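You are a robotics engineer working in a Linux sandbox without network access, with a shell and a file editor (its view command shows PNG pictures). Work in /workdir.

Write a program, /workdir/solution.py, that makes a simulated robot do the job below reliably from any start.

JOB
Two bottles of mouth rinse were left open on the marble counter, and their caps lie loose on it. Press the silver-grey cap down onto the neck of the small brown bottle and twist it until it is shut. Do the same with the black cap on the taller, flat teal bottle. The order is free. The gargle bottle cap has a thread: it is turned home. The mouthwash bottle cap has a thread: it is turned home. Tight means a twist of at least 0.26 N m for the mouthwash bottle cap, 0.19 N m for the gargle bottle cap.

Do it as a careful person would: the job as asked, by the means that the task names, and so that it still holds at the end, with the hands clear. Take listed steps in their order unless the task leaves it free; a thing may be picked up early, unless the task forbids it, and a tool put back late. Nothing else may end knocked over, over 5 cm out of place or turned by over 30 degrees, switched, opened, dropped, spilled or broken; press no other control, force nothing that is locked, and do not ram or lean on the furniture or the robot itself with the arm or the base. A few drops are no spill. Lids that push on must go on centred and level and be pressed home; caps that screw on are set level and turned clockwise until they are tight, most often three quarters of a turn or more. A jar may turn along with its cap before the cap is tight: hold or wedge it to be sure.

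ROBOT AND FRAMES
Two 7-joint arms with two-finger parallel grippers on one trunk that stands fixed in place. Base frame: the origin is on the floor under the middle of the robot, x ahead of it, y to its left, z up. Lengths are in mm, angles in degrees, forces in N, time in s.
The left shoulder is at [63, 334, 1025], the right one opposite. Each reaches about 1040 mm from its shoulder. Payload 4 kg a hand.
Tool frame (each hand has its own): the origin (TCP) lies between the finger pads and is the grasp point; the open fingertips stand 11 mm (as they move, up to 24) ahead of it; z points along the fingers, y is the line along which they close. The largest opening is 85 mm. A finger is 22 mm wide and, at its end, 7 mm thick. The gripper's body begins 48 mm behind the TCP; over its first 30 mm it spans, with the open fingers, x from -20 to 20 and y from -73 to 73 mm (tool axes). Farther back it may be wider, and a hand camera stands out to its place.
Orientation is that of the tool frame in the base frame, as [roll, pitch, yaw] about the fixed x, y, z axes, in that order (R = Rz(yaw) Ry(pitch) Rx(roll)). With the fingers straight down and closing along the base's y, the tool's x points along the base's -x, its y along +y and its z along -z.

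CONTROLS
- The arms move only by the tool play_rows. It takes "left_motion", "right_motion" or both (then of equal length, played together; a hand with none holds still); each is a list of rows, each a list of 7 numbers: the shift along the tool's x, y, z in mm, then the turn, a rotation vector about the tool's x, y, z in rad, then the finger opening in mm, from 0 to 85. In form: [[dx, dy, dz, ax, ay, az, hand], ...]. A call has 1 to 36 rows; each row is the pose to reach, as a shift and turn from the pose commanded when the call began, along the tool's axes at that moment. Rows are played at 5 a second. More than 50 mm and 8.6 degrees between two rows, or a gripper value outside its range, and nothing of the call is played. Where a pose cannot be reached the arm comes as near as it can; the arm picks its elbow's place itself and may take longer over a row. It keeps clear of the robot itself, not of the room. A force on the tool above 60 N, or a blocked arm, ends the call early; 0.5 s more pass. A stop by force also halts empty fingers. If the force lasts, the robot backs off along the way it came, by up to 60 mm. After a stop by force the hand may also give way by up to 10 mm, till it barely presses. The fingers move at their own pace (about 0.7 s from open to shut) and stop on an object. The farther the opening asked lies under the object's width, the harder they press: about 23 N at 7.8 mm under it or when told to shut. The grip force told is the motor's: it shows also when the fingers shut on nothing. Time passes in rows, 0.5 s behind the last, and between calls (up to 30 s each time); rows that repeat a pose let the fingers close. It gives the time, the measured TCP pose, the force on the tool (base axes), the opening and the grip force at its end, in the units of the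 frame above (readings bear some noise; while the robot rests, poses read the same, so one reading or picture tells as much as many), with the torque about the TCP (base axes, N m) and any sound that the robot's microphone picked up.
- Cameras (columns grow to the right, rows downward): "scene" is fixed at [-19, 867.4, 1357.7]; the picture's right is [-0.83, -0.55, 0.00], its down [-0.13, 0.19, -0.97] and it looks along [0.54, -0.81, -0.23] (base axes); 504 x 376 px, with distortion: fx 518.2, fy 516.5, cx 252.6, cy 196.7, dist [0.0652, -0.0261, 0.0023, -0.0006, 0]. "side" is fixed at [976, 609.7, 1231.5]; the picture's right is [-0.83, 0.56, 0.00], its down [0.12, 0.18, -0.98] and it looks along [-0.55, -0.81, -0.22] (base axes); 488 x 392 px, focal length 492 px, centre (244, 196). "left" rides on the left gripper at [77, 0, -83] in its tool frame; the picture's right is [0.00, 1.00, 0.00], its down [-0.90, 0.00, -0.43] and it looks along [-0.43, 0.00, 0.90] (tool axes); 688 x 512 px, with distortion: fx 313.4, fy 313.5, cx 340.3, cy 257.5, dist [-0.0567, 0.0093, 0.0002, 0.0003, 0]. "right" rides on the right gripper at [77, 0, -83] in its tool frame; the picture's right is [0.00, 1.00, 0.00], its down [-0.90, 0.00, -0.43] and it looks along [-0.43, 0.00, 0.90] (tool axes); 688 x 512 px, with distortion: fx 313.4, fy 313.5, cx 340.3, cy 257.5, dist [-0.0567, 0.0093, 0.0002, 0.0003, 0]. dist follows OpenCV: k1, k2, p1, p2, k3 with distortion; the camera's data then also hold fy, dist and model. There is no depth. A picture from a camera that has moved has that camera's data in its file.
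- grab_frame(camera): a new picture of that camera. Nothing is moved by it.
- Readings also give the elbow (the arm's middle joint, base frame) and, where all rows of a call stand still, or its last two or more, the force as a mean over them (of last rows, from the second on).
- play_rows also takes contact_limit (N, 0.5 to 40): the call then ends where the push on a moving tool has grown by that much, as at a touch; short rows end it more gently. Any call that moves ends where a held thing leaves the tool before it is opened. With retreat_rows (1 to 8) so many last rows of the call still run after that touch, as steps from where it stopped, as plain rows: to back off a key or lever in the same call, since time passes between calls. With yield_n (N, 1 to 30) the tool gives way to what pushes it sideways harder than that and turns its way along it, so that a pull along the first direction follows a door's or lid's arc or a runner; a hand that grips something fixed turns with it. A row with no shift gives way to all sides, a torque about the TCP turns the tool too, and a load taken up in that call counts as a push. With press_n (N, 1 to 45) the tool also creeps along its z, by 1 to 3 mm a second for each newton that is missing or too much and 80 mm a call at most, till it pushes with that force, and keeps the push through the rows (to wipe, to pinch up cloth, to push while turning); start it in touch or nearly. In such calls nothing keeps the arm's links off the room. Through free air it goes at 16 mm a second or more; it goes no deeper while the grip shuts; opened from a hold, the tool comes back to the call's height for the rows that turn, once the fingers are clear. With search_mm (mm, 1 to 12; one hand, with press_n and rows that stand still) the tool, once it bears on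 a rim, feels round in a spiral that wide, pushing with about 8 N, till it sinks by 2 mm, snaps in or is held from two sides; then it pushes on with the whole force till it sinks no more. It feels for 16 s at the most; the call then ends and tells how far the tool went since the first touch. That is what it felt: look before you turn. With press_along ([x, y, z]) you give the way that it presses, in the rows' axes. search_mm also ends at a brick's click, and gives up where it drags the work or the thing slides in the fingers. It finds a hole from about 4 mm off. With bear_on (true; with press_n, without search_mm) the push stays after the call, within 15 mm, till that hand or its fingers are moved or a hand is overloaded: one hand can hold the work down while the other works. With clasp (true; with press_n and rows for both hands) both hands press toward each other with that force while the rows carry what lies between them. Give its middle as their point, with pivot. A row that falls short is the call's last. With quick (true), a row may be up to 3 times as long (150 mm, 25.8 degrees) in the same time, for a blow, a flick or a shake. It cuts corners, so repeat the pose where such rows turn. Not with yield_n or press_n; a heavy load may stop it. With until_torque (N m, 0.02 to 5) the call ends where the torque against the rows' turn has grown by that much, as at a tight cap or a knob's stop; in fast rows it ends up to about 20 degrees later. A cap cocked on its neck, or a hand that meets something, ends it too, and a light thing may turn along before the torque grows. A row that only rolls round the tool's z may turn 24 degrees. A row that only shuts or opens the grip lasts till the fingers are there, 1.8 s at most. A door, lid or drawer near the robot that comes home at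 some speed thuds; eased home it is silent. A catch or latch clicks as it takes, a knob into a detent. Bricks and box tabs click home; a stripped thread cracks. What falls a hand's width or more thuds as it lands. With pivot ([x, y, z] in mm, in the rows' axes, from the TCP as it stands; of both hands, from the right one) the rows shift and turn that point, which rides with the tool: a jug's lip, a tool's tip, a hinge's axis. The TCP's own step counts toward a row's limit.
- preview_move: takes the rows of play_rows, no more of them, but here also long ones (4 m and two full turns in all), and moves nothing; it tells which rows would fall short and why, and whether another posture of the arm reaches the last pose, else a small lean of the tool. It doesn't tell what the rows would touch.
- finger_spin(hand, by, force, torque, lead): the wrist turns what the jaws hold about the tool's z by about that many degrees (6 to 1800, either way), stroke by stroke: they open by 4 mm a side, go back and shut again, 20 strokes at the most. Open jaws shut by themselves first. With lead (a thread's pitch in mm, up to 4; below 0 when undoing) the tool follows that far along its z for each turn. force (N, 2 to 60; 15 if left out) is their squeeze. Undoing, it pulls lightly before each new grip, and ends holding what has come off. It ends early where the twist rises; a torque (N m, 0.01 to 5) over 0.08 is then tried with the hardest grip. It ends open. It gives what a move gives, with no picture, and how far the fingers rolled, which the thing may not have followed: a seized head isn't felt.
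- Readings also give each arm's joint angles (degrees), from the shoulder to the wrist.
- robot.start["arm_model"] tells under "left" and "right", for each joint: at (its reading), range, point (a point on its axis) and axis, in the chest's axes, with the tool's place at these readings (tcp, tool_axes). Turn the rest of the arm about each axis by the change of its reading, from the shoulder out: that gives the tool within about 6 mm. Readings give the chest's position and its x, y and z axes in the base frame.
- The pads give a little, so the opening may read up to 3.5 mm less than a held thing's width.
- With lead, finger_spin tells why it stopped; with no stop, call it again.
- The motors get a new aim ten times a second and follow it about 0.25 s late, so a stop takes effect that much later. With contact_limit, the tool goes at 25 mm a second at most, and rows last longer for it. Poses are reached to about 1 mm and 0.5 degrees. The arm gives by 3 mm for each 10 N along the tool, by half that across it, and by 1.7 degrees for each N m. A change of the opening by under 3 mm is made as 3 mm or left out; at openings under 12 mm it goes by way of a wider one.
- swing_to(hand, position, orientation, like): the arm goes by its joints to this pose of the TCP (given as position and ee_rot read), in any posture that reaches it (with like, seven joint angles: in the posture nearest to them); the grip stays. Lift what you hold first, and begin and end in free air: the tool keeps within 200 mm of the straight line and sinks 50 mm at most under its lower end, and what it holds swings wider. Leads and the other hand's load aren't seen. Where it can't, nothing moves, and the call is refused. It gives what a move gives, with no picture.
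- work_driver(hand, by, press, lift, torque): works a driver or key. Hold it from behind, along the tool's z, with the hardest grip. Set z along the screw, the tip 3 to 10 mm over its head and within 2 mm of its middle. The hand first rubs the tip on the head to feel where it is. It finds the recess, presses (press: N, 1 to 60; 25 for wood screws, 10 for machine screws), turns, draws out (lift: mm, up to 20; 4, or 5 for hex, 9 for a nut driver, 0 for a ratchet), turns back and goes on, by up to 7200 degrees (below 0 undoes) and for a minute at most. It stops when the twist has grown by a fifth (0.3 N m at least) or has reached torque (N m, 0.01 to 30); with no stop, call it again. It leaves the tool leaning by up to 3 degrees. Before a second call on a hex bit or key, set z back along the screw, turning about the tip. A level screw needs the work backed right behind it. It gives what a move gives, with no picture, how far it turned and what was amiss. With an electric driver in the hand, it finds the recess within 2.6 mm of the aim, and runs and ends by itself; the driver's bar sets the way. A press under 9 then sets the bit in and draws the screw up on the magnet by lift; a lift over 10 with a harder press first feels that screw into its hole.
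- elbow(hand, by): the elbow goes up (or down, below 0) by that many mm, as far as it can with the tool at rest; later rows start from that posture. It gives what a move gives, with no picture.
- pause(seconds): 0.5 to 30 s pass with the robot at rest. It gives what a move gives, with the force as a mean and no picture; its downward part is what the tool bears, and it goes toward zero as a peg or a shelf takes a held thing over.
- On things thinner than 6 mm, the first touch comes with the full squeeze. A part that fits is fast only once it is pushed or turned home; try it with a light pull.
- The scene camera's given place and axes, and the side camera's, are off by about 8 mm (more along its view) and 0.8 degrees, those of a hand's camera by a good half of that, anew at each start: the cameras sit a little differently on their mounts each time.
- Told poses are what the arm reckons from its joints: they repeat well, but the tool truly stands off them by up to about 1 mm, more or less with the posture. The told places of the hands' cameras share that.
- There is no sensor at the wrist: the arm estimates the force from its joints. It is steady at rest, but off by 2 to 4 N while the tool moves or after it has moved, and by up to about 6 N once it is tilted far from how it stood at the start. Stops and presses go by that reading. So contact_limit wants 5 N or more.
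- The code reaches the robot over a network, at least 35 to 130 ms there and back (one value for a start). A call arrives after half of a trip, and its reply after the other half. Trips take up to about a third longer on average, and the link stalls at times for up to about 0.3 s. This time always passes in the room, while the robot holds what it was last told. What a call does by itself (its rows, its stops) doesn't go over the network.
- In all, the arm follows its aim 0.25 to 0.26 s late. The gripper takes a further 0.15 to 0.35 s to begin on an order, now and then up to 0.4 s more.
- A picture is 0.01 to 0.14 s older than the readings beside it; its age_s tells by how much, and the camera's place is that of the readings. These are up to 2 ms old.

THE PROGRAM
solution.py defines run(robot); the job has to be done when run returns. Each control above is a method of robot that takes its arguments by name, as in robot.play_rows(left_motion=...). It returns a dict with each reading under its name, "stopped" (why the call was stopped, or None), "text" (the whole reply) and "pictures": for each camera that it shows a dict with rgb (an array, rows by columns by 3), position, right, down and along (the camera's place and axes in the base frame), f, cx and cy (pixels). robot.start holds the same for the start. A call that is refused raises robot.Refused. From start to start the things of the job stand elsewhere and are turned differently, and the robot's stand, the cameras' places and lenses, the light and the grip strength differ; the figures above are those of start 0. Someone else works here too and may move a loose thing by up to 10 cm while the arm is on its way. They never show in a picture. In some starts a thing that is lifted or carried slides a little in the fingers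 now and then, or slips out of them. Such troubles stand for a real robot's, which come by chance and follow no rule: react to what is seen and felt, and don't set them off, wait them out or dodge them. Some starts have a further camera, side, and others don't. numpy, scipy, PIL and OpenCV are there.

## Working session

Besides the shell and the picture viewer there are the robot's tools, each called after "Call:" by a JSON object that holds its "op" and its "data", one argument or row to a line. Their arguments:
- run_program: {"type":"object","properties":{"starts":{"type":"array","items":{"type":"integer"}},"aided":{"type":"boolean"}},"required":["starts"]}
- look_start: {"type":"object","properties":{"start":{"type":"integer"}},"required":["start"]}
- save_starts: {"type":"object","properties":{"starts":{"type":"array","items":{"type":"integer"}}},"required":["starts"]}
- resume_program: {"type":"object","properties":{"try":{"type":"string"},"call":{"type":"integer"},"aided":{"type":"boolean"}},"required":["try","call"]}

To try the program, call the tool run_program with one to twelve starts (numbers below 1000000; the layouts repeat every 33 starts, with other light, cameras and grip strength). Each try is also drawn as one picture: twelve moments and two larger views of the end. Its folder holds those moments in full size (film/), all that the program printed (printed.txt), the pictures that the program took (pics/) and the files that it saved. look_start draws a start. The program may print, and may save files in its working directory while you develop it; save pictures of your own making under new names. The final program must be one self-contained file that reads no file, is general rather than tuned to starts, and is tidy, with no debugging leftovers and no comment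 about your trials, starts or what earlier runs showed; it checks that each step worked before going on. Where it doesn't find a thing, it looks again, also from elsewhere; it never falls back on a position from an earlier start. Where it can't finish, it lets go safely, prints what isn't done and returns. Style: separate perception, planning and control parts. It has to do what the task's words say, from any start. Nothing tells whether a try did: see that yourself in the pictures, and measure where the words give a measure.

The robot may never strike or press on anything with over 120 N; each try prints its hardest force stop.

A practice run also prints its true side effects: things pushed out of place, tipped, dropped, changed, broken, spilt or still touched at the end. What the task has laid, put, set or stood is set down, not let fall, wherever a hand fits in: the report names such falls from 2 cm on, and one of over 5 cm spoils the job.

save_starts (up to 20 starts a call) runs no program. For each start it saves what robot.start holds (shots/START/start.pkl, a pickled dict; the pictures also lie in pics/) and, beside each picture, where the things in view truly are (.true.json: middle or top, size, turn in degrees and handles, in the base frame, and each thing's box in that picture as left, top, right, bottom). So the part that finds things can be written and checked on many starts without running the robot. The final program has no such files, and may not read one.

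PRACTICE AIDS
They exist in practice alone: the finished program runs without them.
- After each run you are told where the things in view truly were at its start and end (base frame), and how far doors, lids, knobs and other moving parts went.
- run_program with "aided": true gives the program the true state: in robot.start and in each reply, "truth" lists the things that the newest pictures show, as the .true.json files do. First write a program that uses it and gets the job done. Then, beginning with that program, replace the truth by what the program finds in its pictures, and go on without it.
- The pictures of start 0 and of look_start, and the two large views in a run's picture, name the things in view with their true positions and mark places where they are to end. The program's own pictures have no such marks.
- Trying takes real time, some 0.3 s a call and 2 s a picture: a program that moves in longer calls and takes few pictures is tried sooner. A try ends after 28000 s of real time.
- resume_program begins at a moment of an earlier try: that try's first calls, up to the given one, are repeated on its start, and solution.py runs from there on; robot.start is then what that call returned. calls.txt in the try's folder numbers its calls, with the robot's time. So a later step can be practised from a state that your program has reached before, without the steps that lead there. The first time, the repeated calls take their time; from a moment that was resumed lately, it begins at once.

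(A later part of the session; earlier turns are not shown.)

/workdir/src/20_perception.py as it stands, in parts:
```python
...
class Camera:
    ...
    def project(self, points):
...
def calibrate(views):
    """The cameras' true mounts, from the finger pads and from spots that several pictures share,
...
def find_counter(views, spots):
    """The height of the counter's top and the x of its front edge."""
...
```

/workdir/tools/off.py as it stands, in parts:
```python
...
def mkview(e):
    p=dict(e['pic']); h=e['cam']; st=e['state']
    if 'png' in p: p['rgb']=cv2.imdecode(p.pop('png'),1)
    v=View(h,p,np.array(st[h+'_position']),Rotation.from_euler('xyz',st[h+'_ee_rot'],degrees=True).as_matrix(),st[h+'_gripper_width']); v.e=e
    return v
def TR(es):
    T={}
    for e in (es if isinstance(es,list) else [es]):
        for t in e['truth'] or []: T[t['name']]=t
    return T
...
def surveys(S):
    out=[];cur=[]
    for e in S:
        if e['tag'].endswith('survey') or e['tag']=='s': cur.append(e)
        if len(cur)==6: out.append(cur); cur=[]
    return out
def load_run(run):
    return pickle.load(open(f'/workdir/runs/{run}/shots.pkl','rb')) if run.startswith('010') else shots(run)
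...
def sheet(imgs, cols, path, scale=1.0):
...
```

```bash
cd /workdir && for f in tools/mk.sh tools/p.sh tools/off.py tools/dev.py tools/truth_eyes.py tools/c1.py tools/tw.py tools/t1.py; do echo "=== $f"; cat $f; done
```

```text
=== tools/mk.sh
#!/bin/bash
cd /workdir
case $1 in
 truth) (cat src/10_models.py; sed -n '/^CLUT/,/return Clutter/p' tools/tw.py; cat tools/truth_eyes.py src/30_planning.py src/40_control.py src/50_job.py tools/dev.py) > solution.py;;
 dev) cat src/*.py tools/dev.py > solution.py;;
 final) cat src/*.py > solution.py;;
esac
python3 -c "import ast;ast.parse(open('/workdir/solution.py').read())" && wc -l solution.py
=== tools/p.sh
#!/bin/bash
cd /workdir; t=$1; shift; cat src/10*.py src/20*.py src/30*.py tools/off.py tools/$t.py > /tmp/p_$t.py; OMP_NUM_THREADS=1 OPENBLAS_NUM_THREADS=1 python3 /tmp/p_$t.py "$@"
=== tools/off.py
# offline helpers, appended after the sources
import pickle,sys,time,glob,os
np.set_printoptions(precision=2,suppress=True,linewidth=200)
def shots(run):
    out=[]; f=open(f'/workdir/runs/{run}/shots.pkls','rb')
    while True:
        try: out.append(pickle.load(f))
        except Exception: return out
def mkview(e):
    p=dict(e['pic']); h=e['cam']; st=e['state']
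    if 'png' in p: p['rgb']=cv2.imdecode(p.pop('png'),1)
    v=View(h,p,np.array(st[h+'_position']),Rotation.from_euler('xyz',st[h+'_ee_rot'],degrees=True).as_matrix(),st[h+'_gripper_width']); v.e=e
    return v
def TR(es):
    T={}
    for e in (es if isinstance(es,list) else [es]):
        for t in e['truth'] or []: T[t['name']]=t
    return T
def tthing(T,shape):
    t=T[shape.name]; return Thing(shape,np.array([*t['centre'][:2],t['foot_top_z'][0]]),t['yaw'])
def surveys(S):
    out=[];cur=[]
    for e in S:
        if e['tag'].endswith('survey') or e['tag']=='s': cur.append(e)
        if len(cur)==6: out.append(cur); cur=[]
    return out
def load_run(run):
    return pickle.load(open(f'/workdir/runs/{run}/shots.pkl','rb')) if run.startswith('010') else shots(run)
RUNS=['010_start2','010_start5','010_start16','010_start18','011_start1']+[f'012_start{s}' for s in (0,3,4,6,7,8,9)]
def sheet(imgs, cols, path, scale=1.0):
    h=max(i.shape[0] for i in imgs); w=max(i.shape[1] for i in imgs)
    S=np.zeros(((len(imgs)+cols-1)//cols*h,cols*w,3),np.uint8)
    for k,i in enumerate(imgs):
        r,c=divmod(k,cols); i=np.clip(i,0,255).astype(np.uint8)
        S[r*h:r*h+i.shape[0],c*w:c*w+i.shape[1]]=i[...,None] if i.ndim==2 else i[...,::-1]
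    if scale!=1: S=cv2.resize(S,None,fx=scale,fy=scale,interpolation=cv2.INTER_AREA if scale<1 else cv2.INTER_CUBIC)
    cv2.imwrite(path,S)
=== tools/dev.py

# ---------------- development wrapper (never part of the final program) ----------------
import pickle, traceback
np.set_printoptions(precision=1, suppress=True, linewidth=200)
class _Spy:
    def __init__(s, robot):
        s._r = robot; s.start = robot.start; s.Refused = robot.Refused; s.truth = {}; s.n = 0; s.st = dict(robot.start)
        s.log = open('log.txt', 'w'); s.shots = open('shots.pkls', 'wb'); s._note(robot.start)
    def _note(s, r):
        for t in r.get('truth') or []: s.truth[t['name']] = t
    def __getattr__(s, name):
        def f(**kw):
            import inspect
            s.n += 1
            where = '/'.join(fr.function for fr in inspect.stack(0)[1:12][::-1] if fr.function not in ('call', 'play', 'steer', 'work', 'run', 'step', 'picture', 'look', '<module>', 'move', 'f', 'cap_bottle', 'main') and fr.function[0] != '_')
            try: r = getattr(s._r, name)(**kw)
            except Exception as e:
                print(s.n, where, name, 'EXC', e, file=s.log, flush=True); raise
            s._note(r); s.st.update(r)
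            if name == 'grab_frame':
                h = kw['camera']; p = dict(r['pictures'][h]); p['png'] = cv2.imencode('.png', p.pop('rgb'))[1]
                pickle.dump(dict(n=s.n, cam=h, tag=where, pic=p, truth=r.get('truth'), state={k: v for k, v in s.st.items() if k not in ('pictures', 'truth', 'text', 'arm_model')}), s.shots); s.shots.flush()
                tt = [f"{t['name'][:1]}{'C' if 'cap' in t['name'] else ''}{t['centre']}y{t.get('yaw')}t{t.get('tilt')}".replace('.0', '').replace(' ', '') for t in r.get('truth') or [] if t['name'].startswith(('gargle b', 'mouthwash'))]
                print(s.n, where, 'PIC', h, *tt, file=s.log, flush=True)
            elif name != 'pause':
                h = kw.get('hand') or ('left' if 'left_motion' in kw else 'right'); st = s.st
                ex = [l for l in r['text'].split('\n') if not l.startswith(('left_', 'right_', 'chest', 'time')) and 'joints allow' not in l]
                o = {k: v for k, v in kw.items() if k in ('press_n', 'contact_limit', 'until_torque')}
                print(s.n, f"{st['time']:.0f}s", where, h[0], o or '', 'p', np.array(st[h + '_position']), 'F', np.array(st[h + '_force']), 'Mz', st[h + '_moment'][2], 'w', st[h + '_gripper_width'], 'j', np.round(st[h + '_joint angles']).astype(int), ex or '', file=s.log, flush=True)
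            return r
        return f
_run = run
def run(robot):
    global SPY
    SPY = _Spy(robot)
    import builtins
    _p = builtins.print
    def pr(*a, **k):
        _p(*a, **k)
        if 'file' not in k: _p('>>>', *a, file=SPY.log, flush=True)
    globals()['print'] = pr
    _run(SPY)
=== tools/truth_eyes.py

class Eyes:
    def view(s, hand, picture, position, axes): return None
    def _thing(s, shape, old=None):
        t = SPY.truth[shape.name]; yaw = t['yaw'] if shape.is_flat else (old.yaw if old else 0.0)
        if old and shape.is_flat: yaw = old.yaw + wrap(yaw - old.yaw, 180)
        return Thing(shape, np.array([*t['centre'][:2], 850.0]), yaw)
    def survey(s, views, wanted, old):
        c = SPY.truth['developer bottle']['centre']; edge, dy = c[0] - 160, c[1] + 415
        for w in wanted:
            if SPY.truth[w.name]['tilt'] > 10 or abs(SPY.truth[w.name]['foot_top_z'][0] - 850) > 5: raise SystemError(f'fallen {SPY.truth[w.name]}')
        return World(850.0, edge, truth_clutter(edge, dy), {w: s._thing(w, old and old.things.get(w)) for w in wanted})
    def track(s, view, thing):
        t = s._thing(thing.shape, thing)
        return t if np.linalg.norm(t.foot - thing.foot) < 18 else None
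    def find_neck(s, view, bottle): return s._thing(bottle.shape, bottle)
    def find_rim(s, view, cap, guess): return np.array(SPY.truth[cap.name]['centre']) - 10 * UP
=== tools/c1.py
C={}
for run in RUNS:
    SS=surveys(load_run(run))
    for k,S in enumerate(SS[:2]):
        t=time.time(); V=[mkview(e) for e in S]; m,spots=calibrate(V); top,edge=find_counter(V,spots)
        res=[]
        for h in HANDS:
            vs=[v for v in V if v.hand==h]; P,px,n=find_pad_edges(vs); r=((Camera(vs[0].picture,*m[h]).project(P)-px)*n).sum(1).reshape(2,-1).mean(0)
            res+= [r[:12].mean(),r[12:18].mean(),r[18:30].mean(),r[30:].mean()]
        W={h:counter_colour([v for v in V if v.hand==h],top,edge) for h in HANDS}
        print(run,*[np.r_[m[h][0],np.degrees(Rotation.from_matrix(m[h][1]).as_euler('xyz'))].round(1) for h in HANDS],f"top {top:.1f} edge {edge}",np.round(res,1),f"{time.time()-t:.0f}s")
        if k==0: C[run]=(m,top,edge,W)
pickle.dump(C,open('/tmp/cal.pkl','wb'))
=== tools/tw.py
# truth world for offline planner tests (appended after the sources)
CLUT=[((200,225),30,30,62),((150+10,-415),68,68,206),((283,-265),266,40,50),((415,185),155,200,130),((446,-55),118,170,230),((432,435),169,156,150),((150,-575),72,72,90),((410,-520),170,170,240)]
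def truth_clutter(edge,dy,top=850.):
    corner=np.array([edge-150,-720.,top]); H=np.zeros((100,240))
    X,Y=np.meshgrid(corner[0]+6*(np.arange(100)+.5),corner[1]+6*(np.arange(240)+.5),indexing='ij')
    for (x,y),sx,sy,h in CLUT:
        if sx==30: x=210
        m=(abs(X-edge-x)<=sx/2+3)&(abs(Y-dy-y)<=sy/2+3)
        if sx==sy: m=np.hypot(X-edge-x,Y-dy-y)<=sx/2+4
        H[m]=np.maximum(H[m],h)
    return Clutter(corner,H)
import json,time,sys
np.set_printoptions(precision=0,suppress=True,linewidth=170)
LAY=json.load(open('/workdir/tools/layouts.json'))
def truth_world(s):
    l=LAY[str(s)]; e,dy=l['edge'],l['dy']
    T=[Thing(GARGLE,np.array([*l['g'],850.])),Thing(MOUTHWASH,np.array([*l['m'],850.]),l['yaw']),Thing(GREY_CAP,np.array([e+120,170+dy,850.])),Thing(BLACK_CAP,np.array([e+110,-170+dy,850.]))]
    return World(850.,e,truth_clutter(e,dy),{t.shape:t for t in T})
=== tools/t1.py
def desc(m,w): return f"{m.grasp.thing.shape.name[:4]}{'C' if m.grasp.thing.shape in CAPS else ''} {m.grasp.hand[0]} h={m.grasp.grip[3]:.0f} p={m.grasp.grip[4]:.0f} tw={m.grasp.twist:.0f} c={m.grasp.cost:.0f} ->{m.end[:2]-(w.edge,0)},{m.end[3]:.0f} n={len(m.path)} up={m.path[0][2]-m.grasp.grip[2]:.0f}"
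def simulate(w,tag):
    for job in JOBS:
        t=time.time(); out=[]; home=w.things[job.bottle]; moved=False
        try:
            for k in range(4):
                m,fin=plan_job(w,job); out.append(desc(m,w))
                if fin: break
                moved|=m.grasp.thing.shape==job.bottle
                w=w.with_thing(m.grasp.thing_at(m.end))
            else: out.append('LOOP')
            w=w.without(job.cap)
            if moved:
                m=plan_return(w,home); out.append('RET '+desc(m,w)); w=w.with_thing(m.grasp.thing_at(m.end))
        except Trouble as e: out.append('FAIL '+str(e))
        print(tag,w.edge,f"{time.time()-t:.0f}s",' | '.join(out),flush=True)
if __name__=='__main__' and len(sys.argv)>1:
    for s in eval(sys.argv[1]): simulate(truth_world(s),s)
```

```bash
cd /workdir && cat > tools/v3.py <<'EOF'
run=sys.argv[1]; k=int(sys.argv[2]) if len(sys.argv)>2 else 0
S=surveys(load_run(run))[k]
V=[mkview(e) for e in S]; m,spots=calibrate(V); top,edge=find_counter(V,spots)
print(top,edge)
ims=[]
for v in V:
    im=v.rgb.copy()
    for x,c in ((edge,(255,0,0)),(edge-30,(0,255,0))):
        P=np.array([[x,y,850.] for y in np.arange(-400,400,10.)])
        for p in v.camera.project(P): cv2.circle(im,tuple(np.round(p).astype(int)),1,c,-1)
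    ims.append(im)
sheet(ims,3,'/workdir/view/a.png')
T=TR(S)
for n,t in T.items(): print(n,t['centre'],t['size'],t.get('yaw'))
EOF
tools/p.sh v3 012_start6
```

```text
853.0946049310796 572.0
gargle bottle [788.0, 15.0, 904.0] [54.0, 54.0, 108.0] -119.0
mouthwash bottle [756.0, -115.0, 945.0] [80.0, 42.0, 190.0] 89.0Traceback (most recent call last):
  File "/tmp/p_v3.py", line 927, in <module>
    for n,t in T.items(): print(n,t['centre'],t['size'],t.get('yaw'))
                                              ~^^^^^^^^
KeyError: 'size'
```

View /workdir/view/a.png

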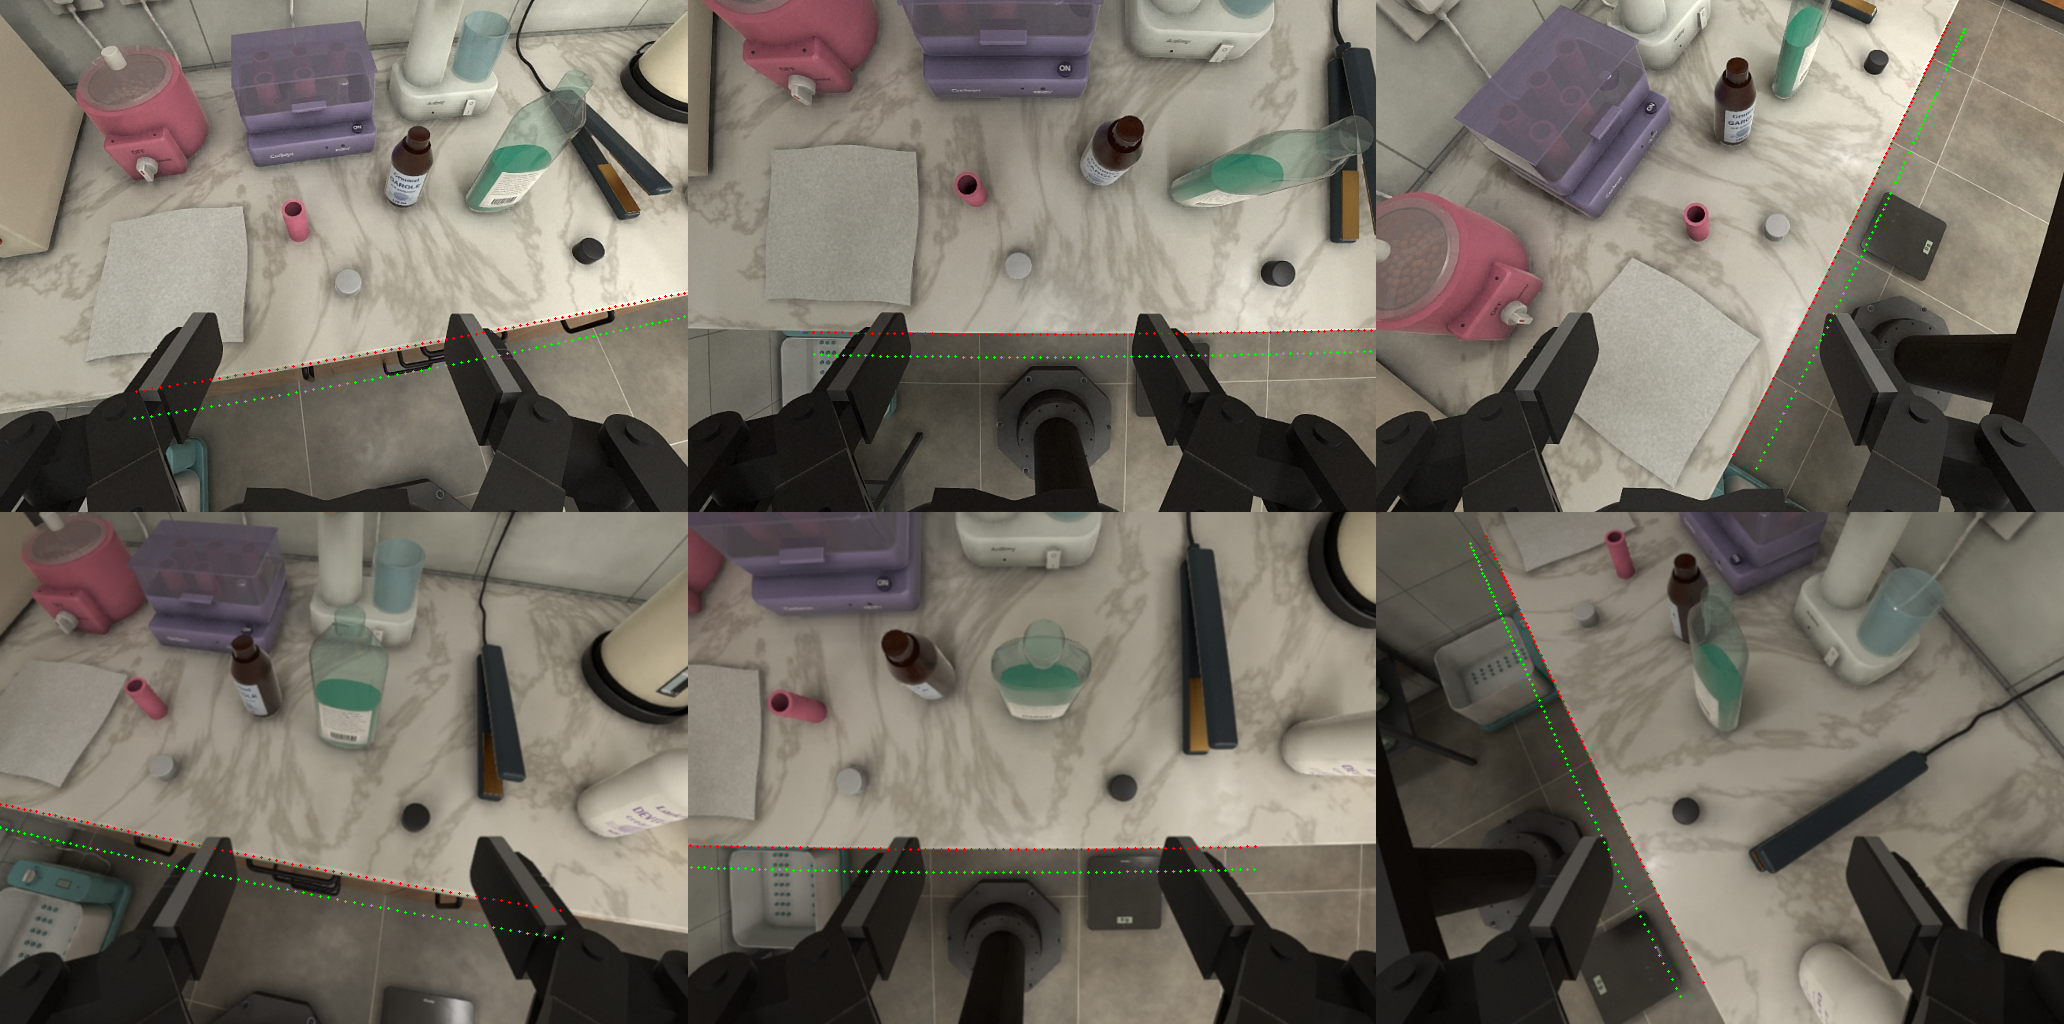

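```bash
cd /workdir && cat > tools/v4.py <<'EOF'
run=sys.argv[1]; S=load_run(run)
if len(sys.argv)==2:
    for i,e in enumerate(S): print(i,e['n'],e['cam'],e['tag'],end=' | ')
else:
    ims=[]
    for i in eval(sys.argv[2]):
        im=mkview(S[i]).rgb.astype(np.uint8).copy(); cv2.putText(im,str(i),(5,25),0,0.8,(255,255,0),2); ims.append(im)
    sheet(ims,4,'/workdir/view/a.png',0.72)
EOF
tools/p.sh v4 012_start6; tools/p.sh v4 012_start6 '[6,7,9,12,14,15,16,17,18,19,22,23]'
```

```text
0 5 left survey | 1 8 left survey | 2 11 left survey | 3 15 right survey | 4 18 right survey | 5 21 right survey | 6 27 right shift/take/aim | 7 30 right shift/take/aim | 8 33 right shift/take/aim | 9 36 right shift/take/aim | 10 40 right shift/carry | 11 43 right shift/carry | 12 46 right shift/carry/set_down | 13 50 right aim | 14 53 right  | 15 58 left take/aim | 16 61 left take/aim | 17 64 left take/aim | 18 67 left take/aim | 19 71 left  | 20 74 left  | 21 77 left  | 22 79 right screw_on/centre_cap | 23 82 right screw_on/centre_cap | 24 85 right screw_on | 25 88 right screw_on | 26 91 right screw_on | 27 95 right screw_on | 28 104 right carry | 29 107 right carry | 30 110 right carry/set_down | 31 121 left survey | 32 124 left survey | 33 127 left survey | 34 131 right survey | 35 134 right survey | 36 137 right survey | 37 143 left shift/take/aim | 38 146 left shift/take/aim | 39 149 left shift/take/aim | 40 152 left shift/take/aim | 41 156 left shift/carry | 42 159 left shift/carry | 43 162 left shift/carry/set_down | 44 173 left survey | 45 176 left survey | 46 179 left survey | 47 183 right survey | 48 186 right survey | 49 189 right survey | 50 195 left shift/take/aim | 51 198 left shift/take/aim | 52 201 left shift/take/aim | 53 204 left shift/take/aim | 54 208 left shift/carry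 | 55 211 left shift/carry | 56 214 left shift/carry/set_down | 57 218 left aim | 58 221 left  | 59 226 right take/aim | 60 229 right take/aim | 61 232 right take/aim | 62 235 right take/aim | 63 239 right  | 64 242 right  | 65 245 right  | 66 247 left screw_on/centre_cap | 67 250 left screw_on | 68 253 left screw_on | 69 256 left screw_on | 70 260 left screw_on | 71 269 left carry | 72 272 left carry | 73 275 left carry/set_down | 74 286 left survey | 75 289 left survey | 76 292 left survey | 77 296 right survey | 78 299 right survey | 79 302 right survey | 80 308 left shift/take/aim | 81 311 left shift/take/aim | 82 314 left shift/take/aim | 83 317 left shift/take/aim | 84 321 left shift/carry | 85 324 left shift/carry | 86 327 left shift/carry/set_down | 87 338 left survey | 88 341 left survey | 89 344 left survey | 90 348 right survey | 91 351 right survey | 92 354 right survey | 
```

View /workdir/view/a.png

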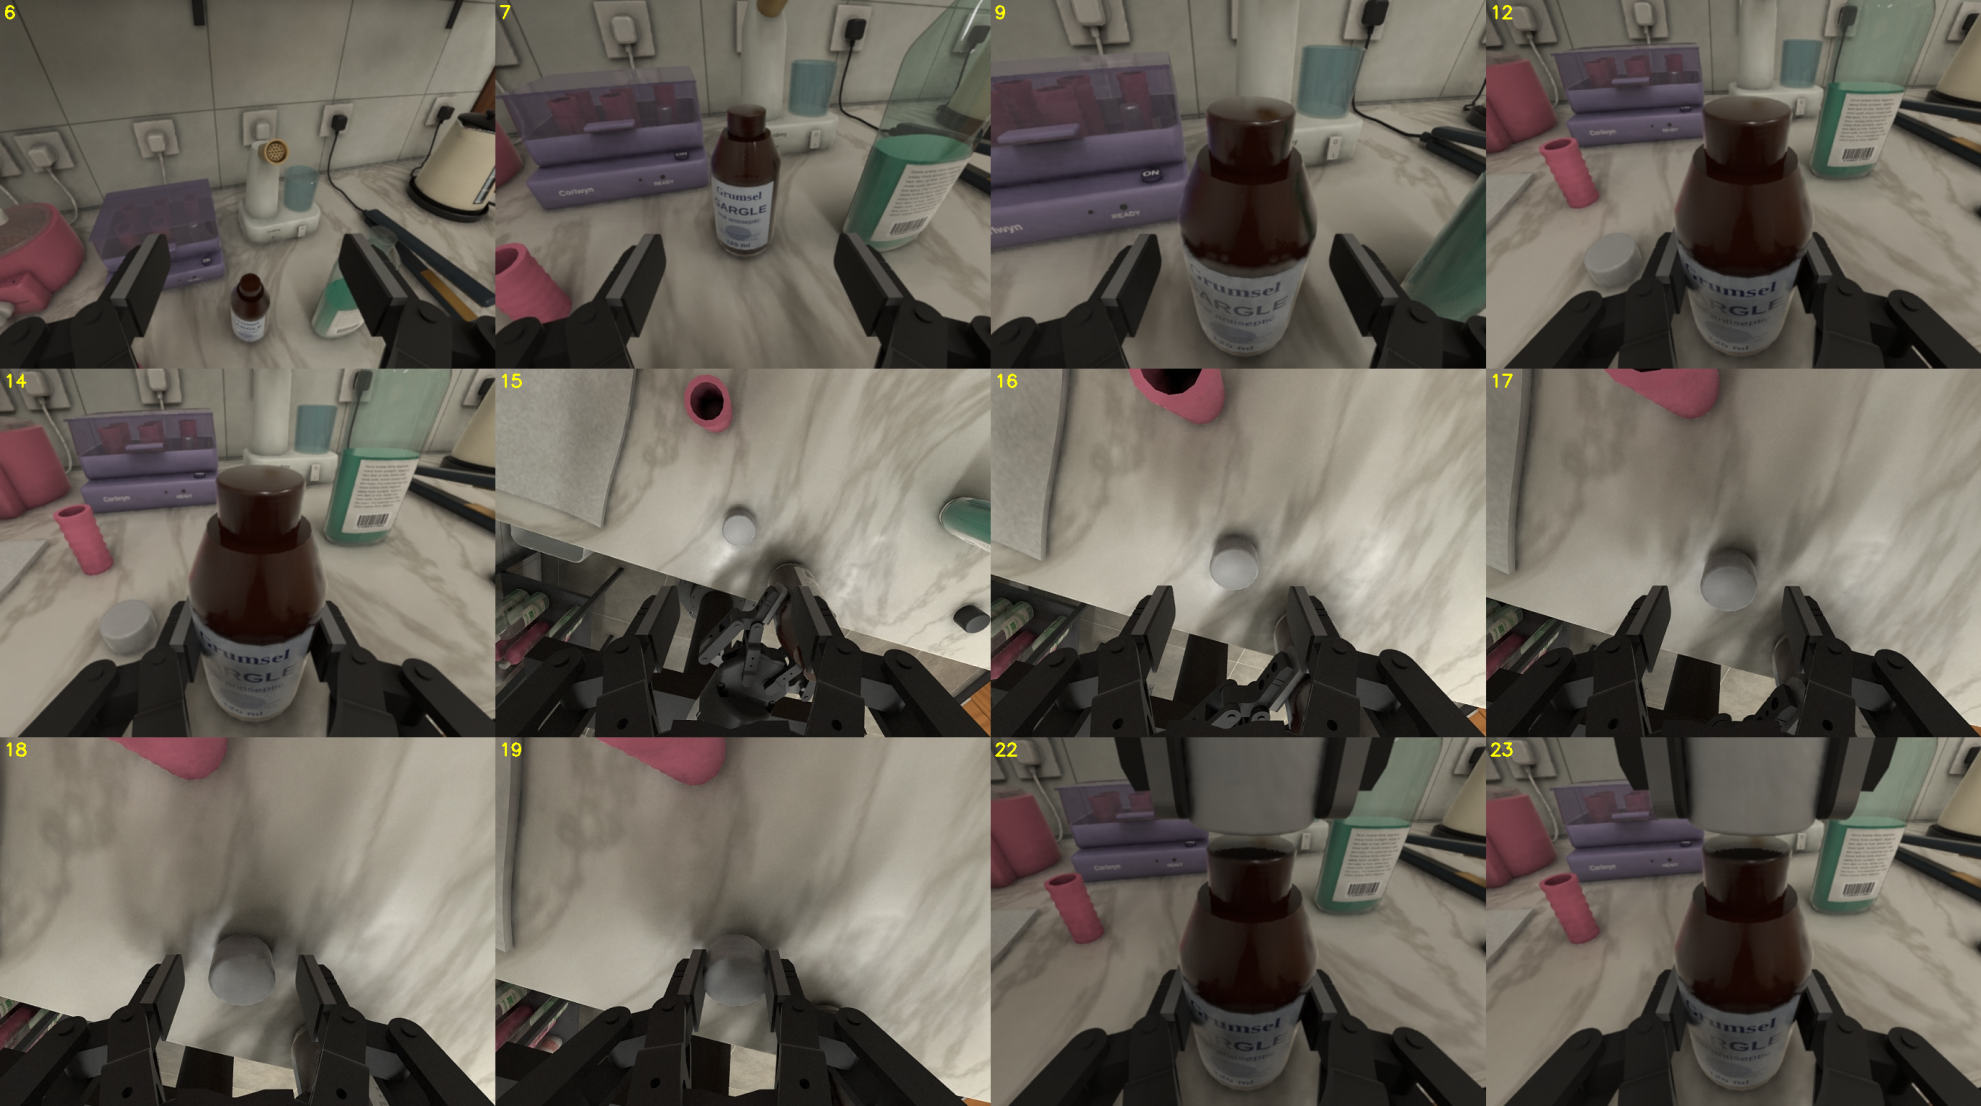

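```bash
cd /workdir && tools/p.sh v4 012_start6 '[37,38,40,50,51,53,58,60,62,66,67,70]'
```

```text
(no output)
```

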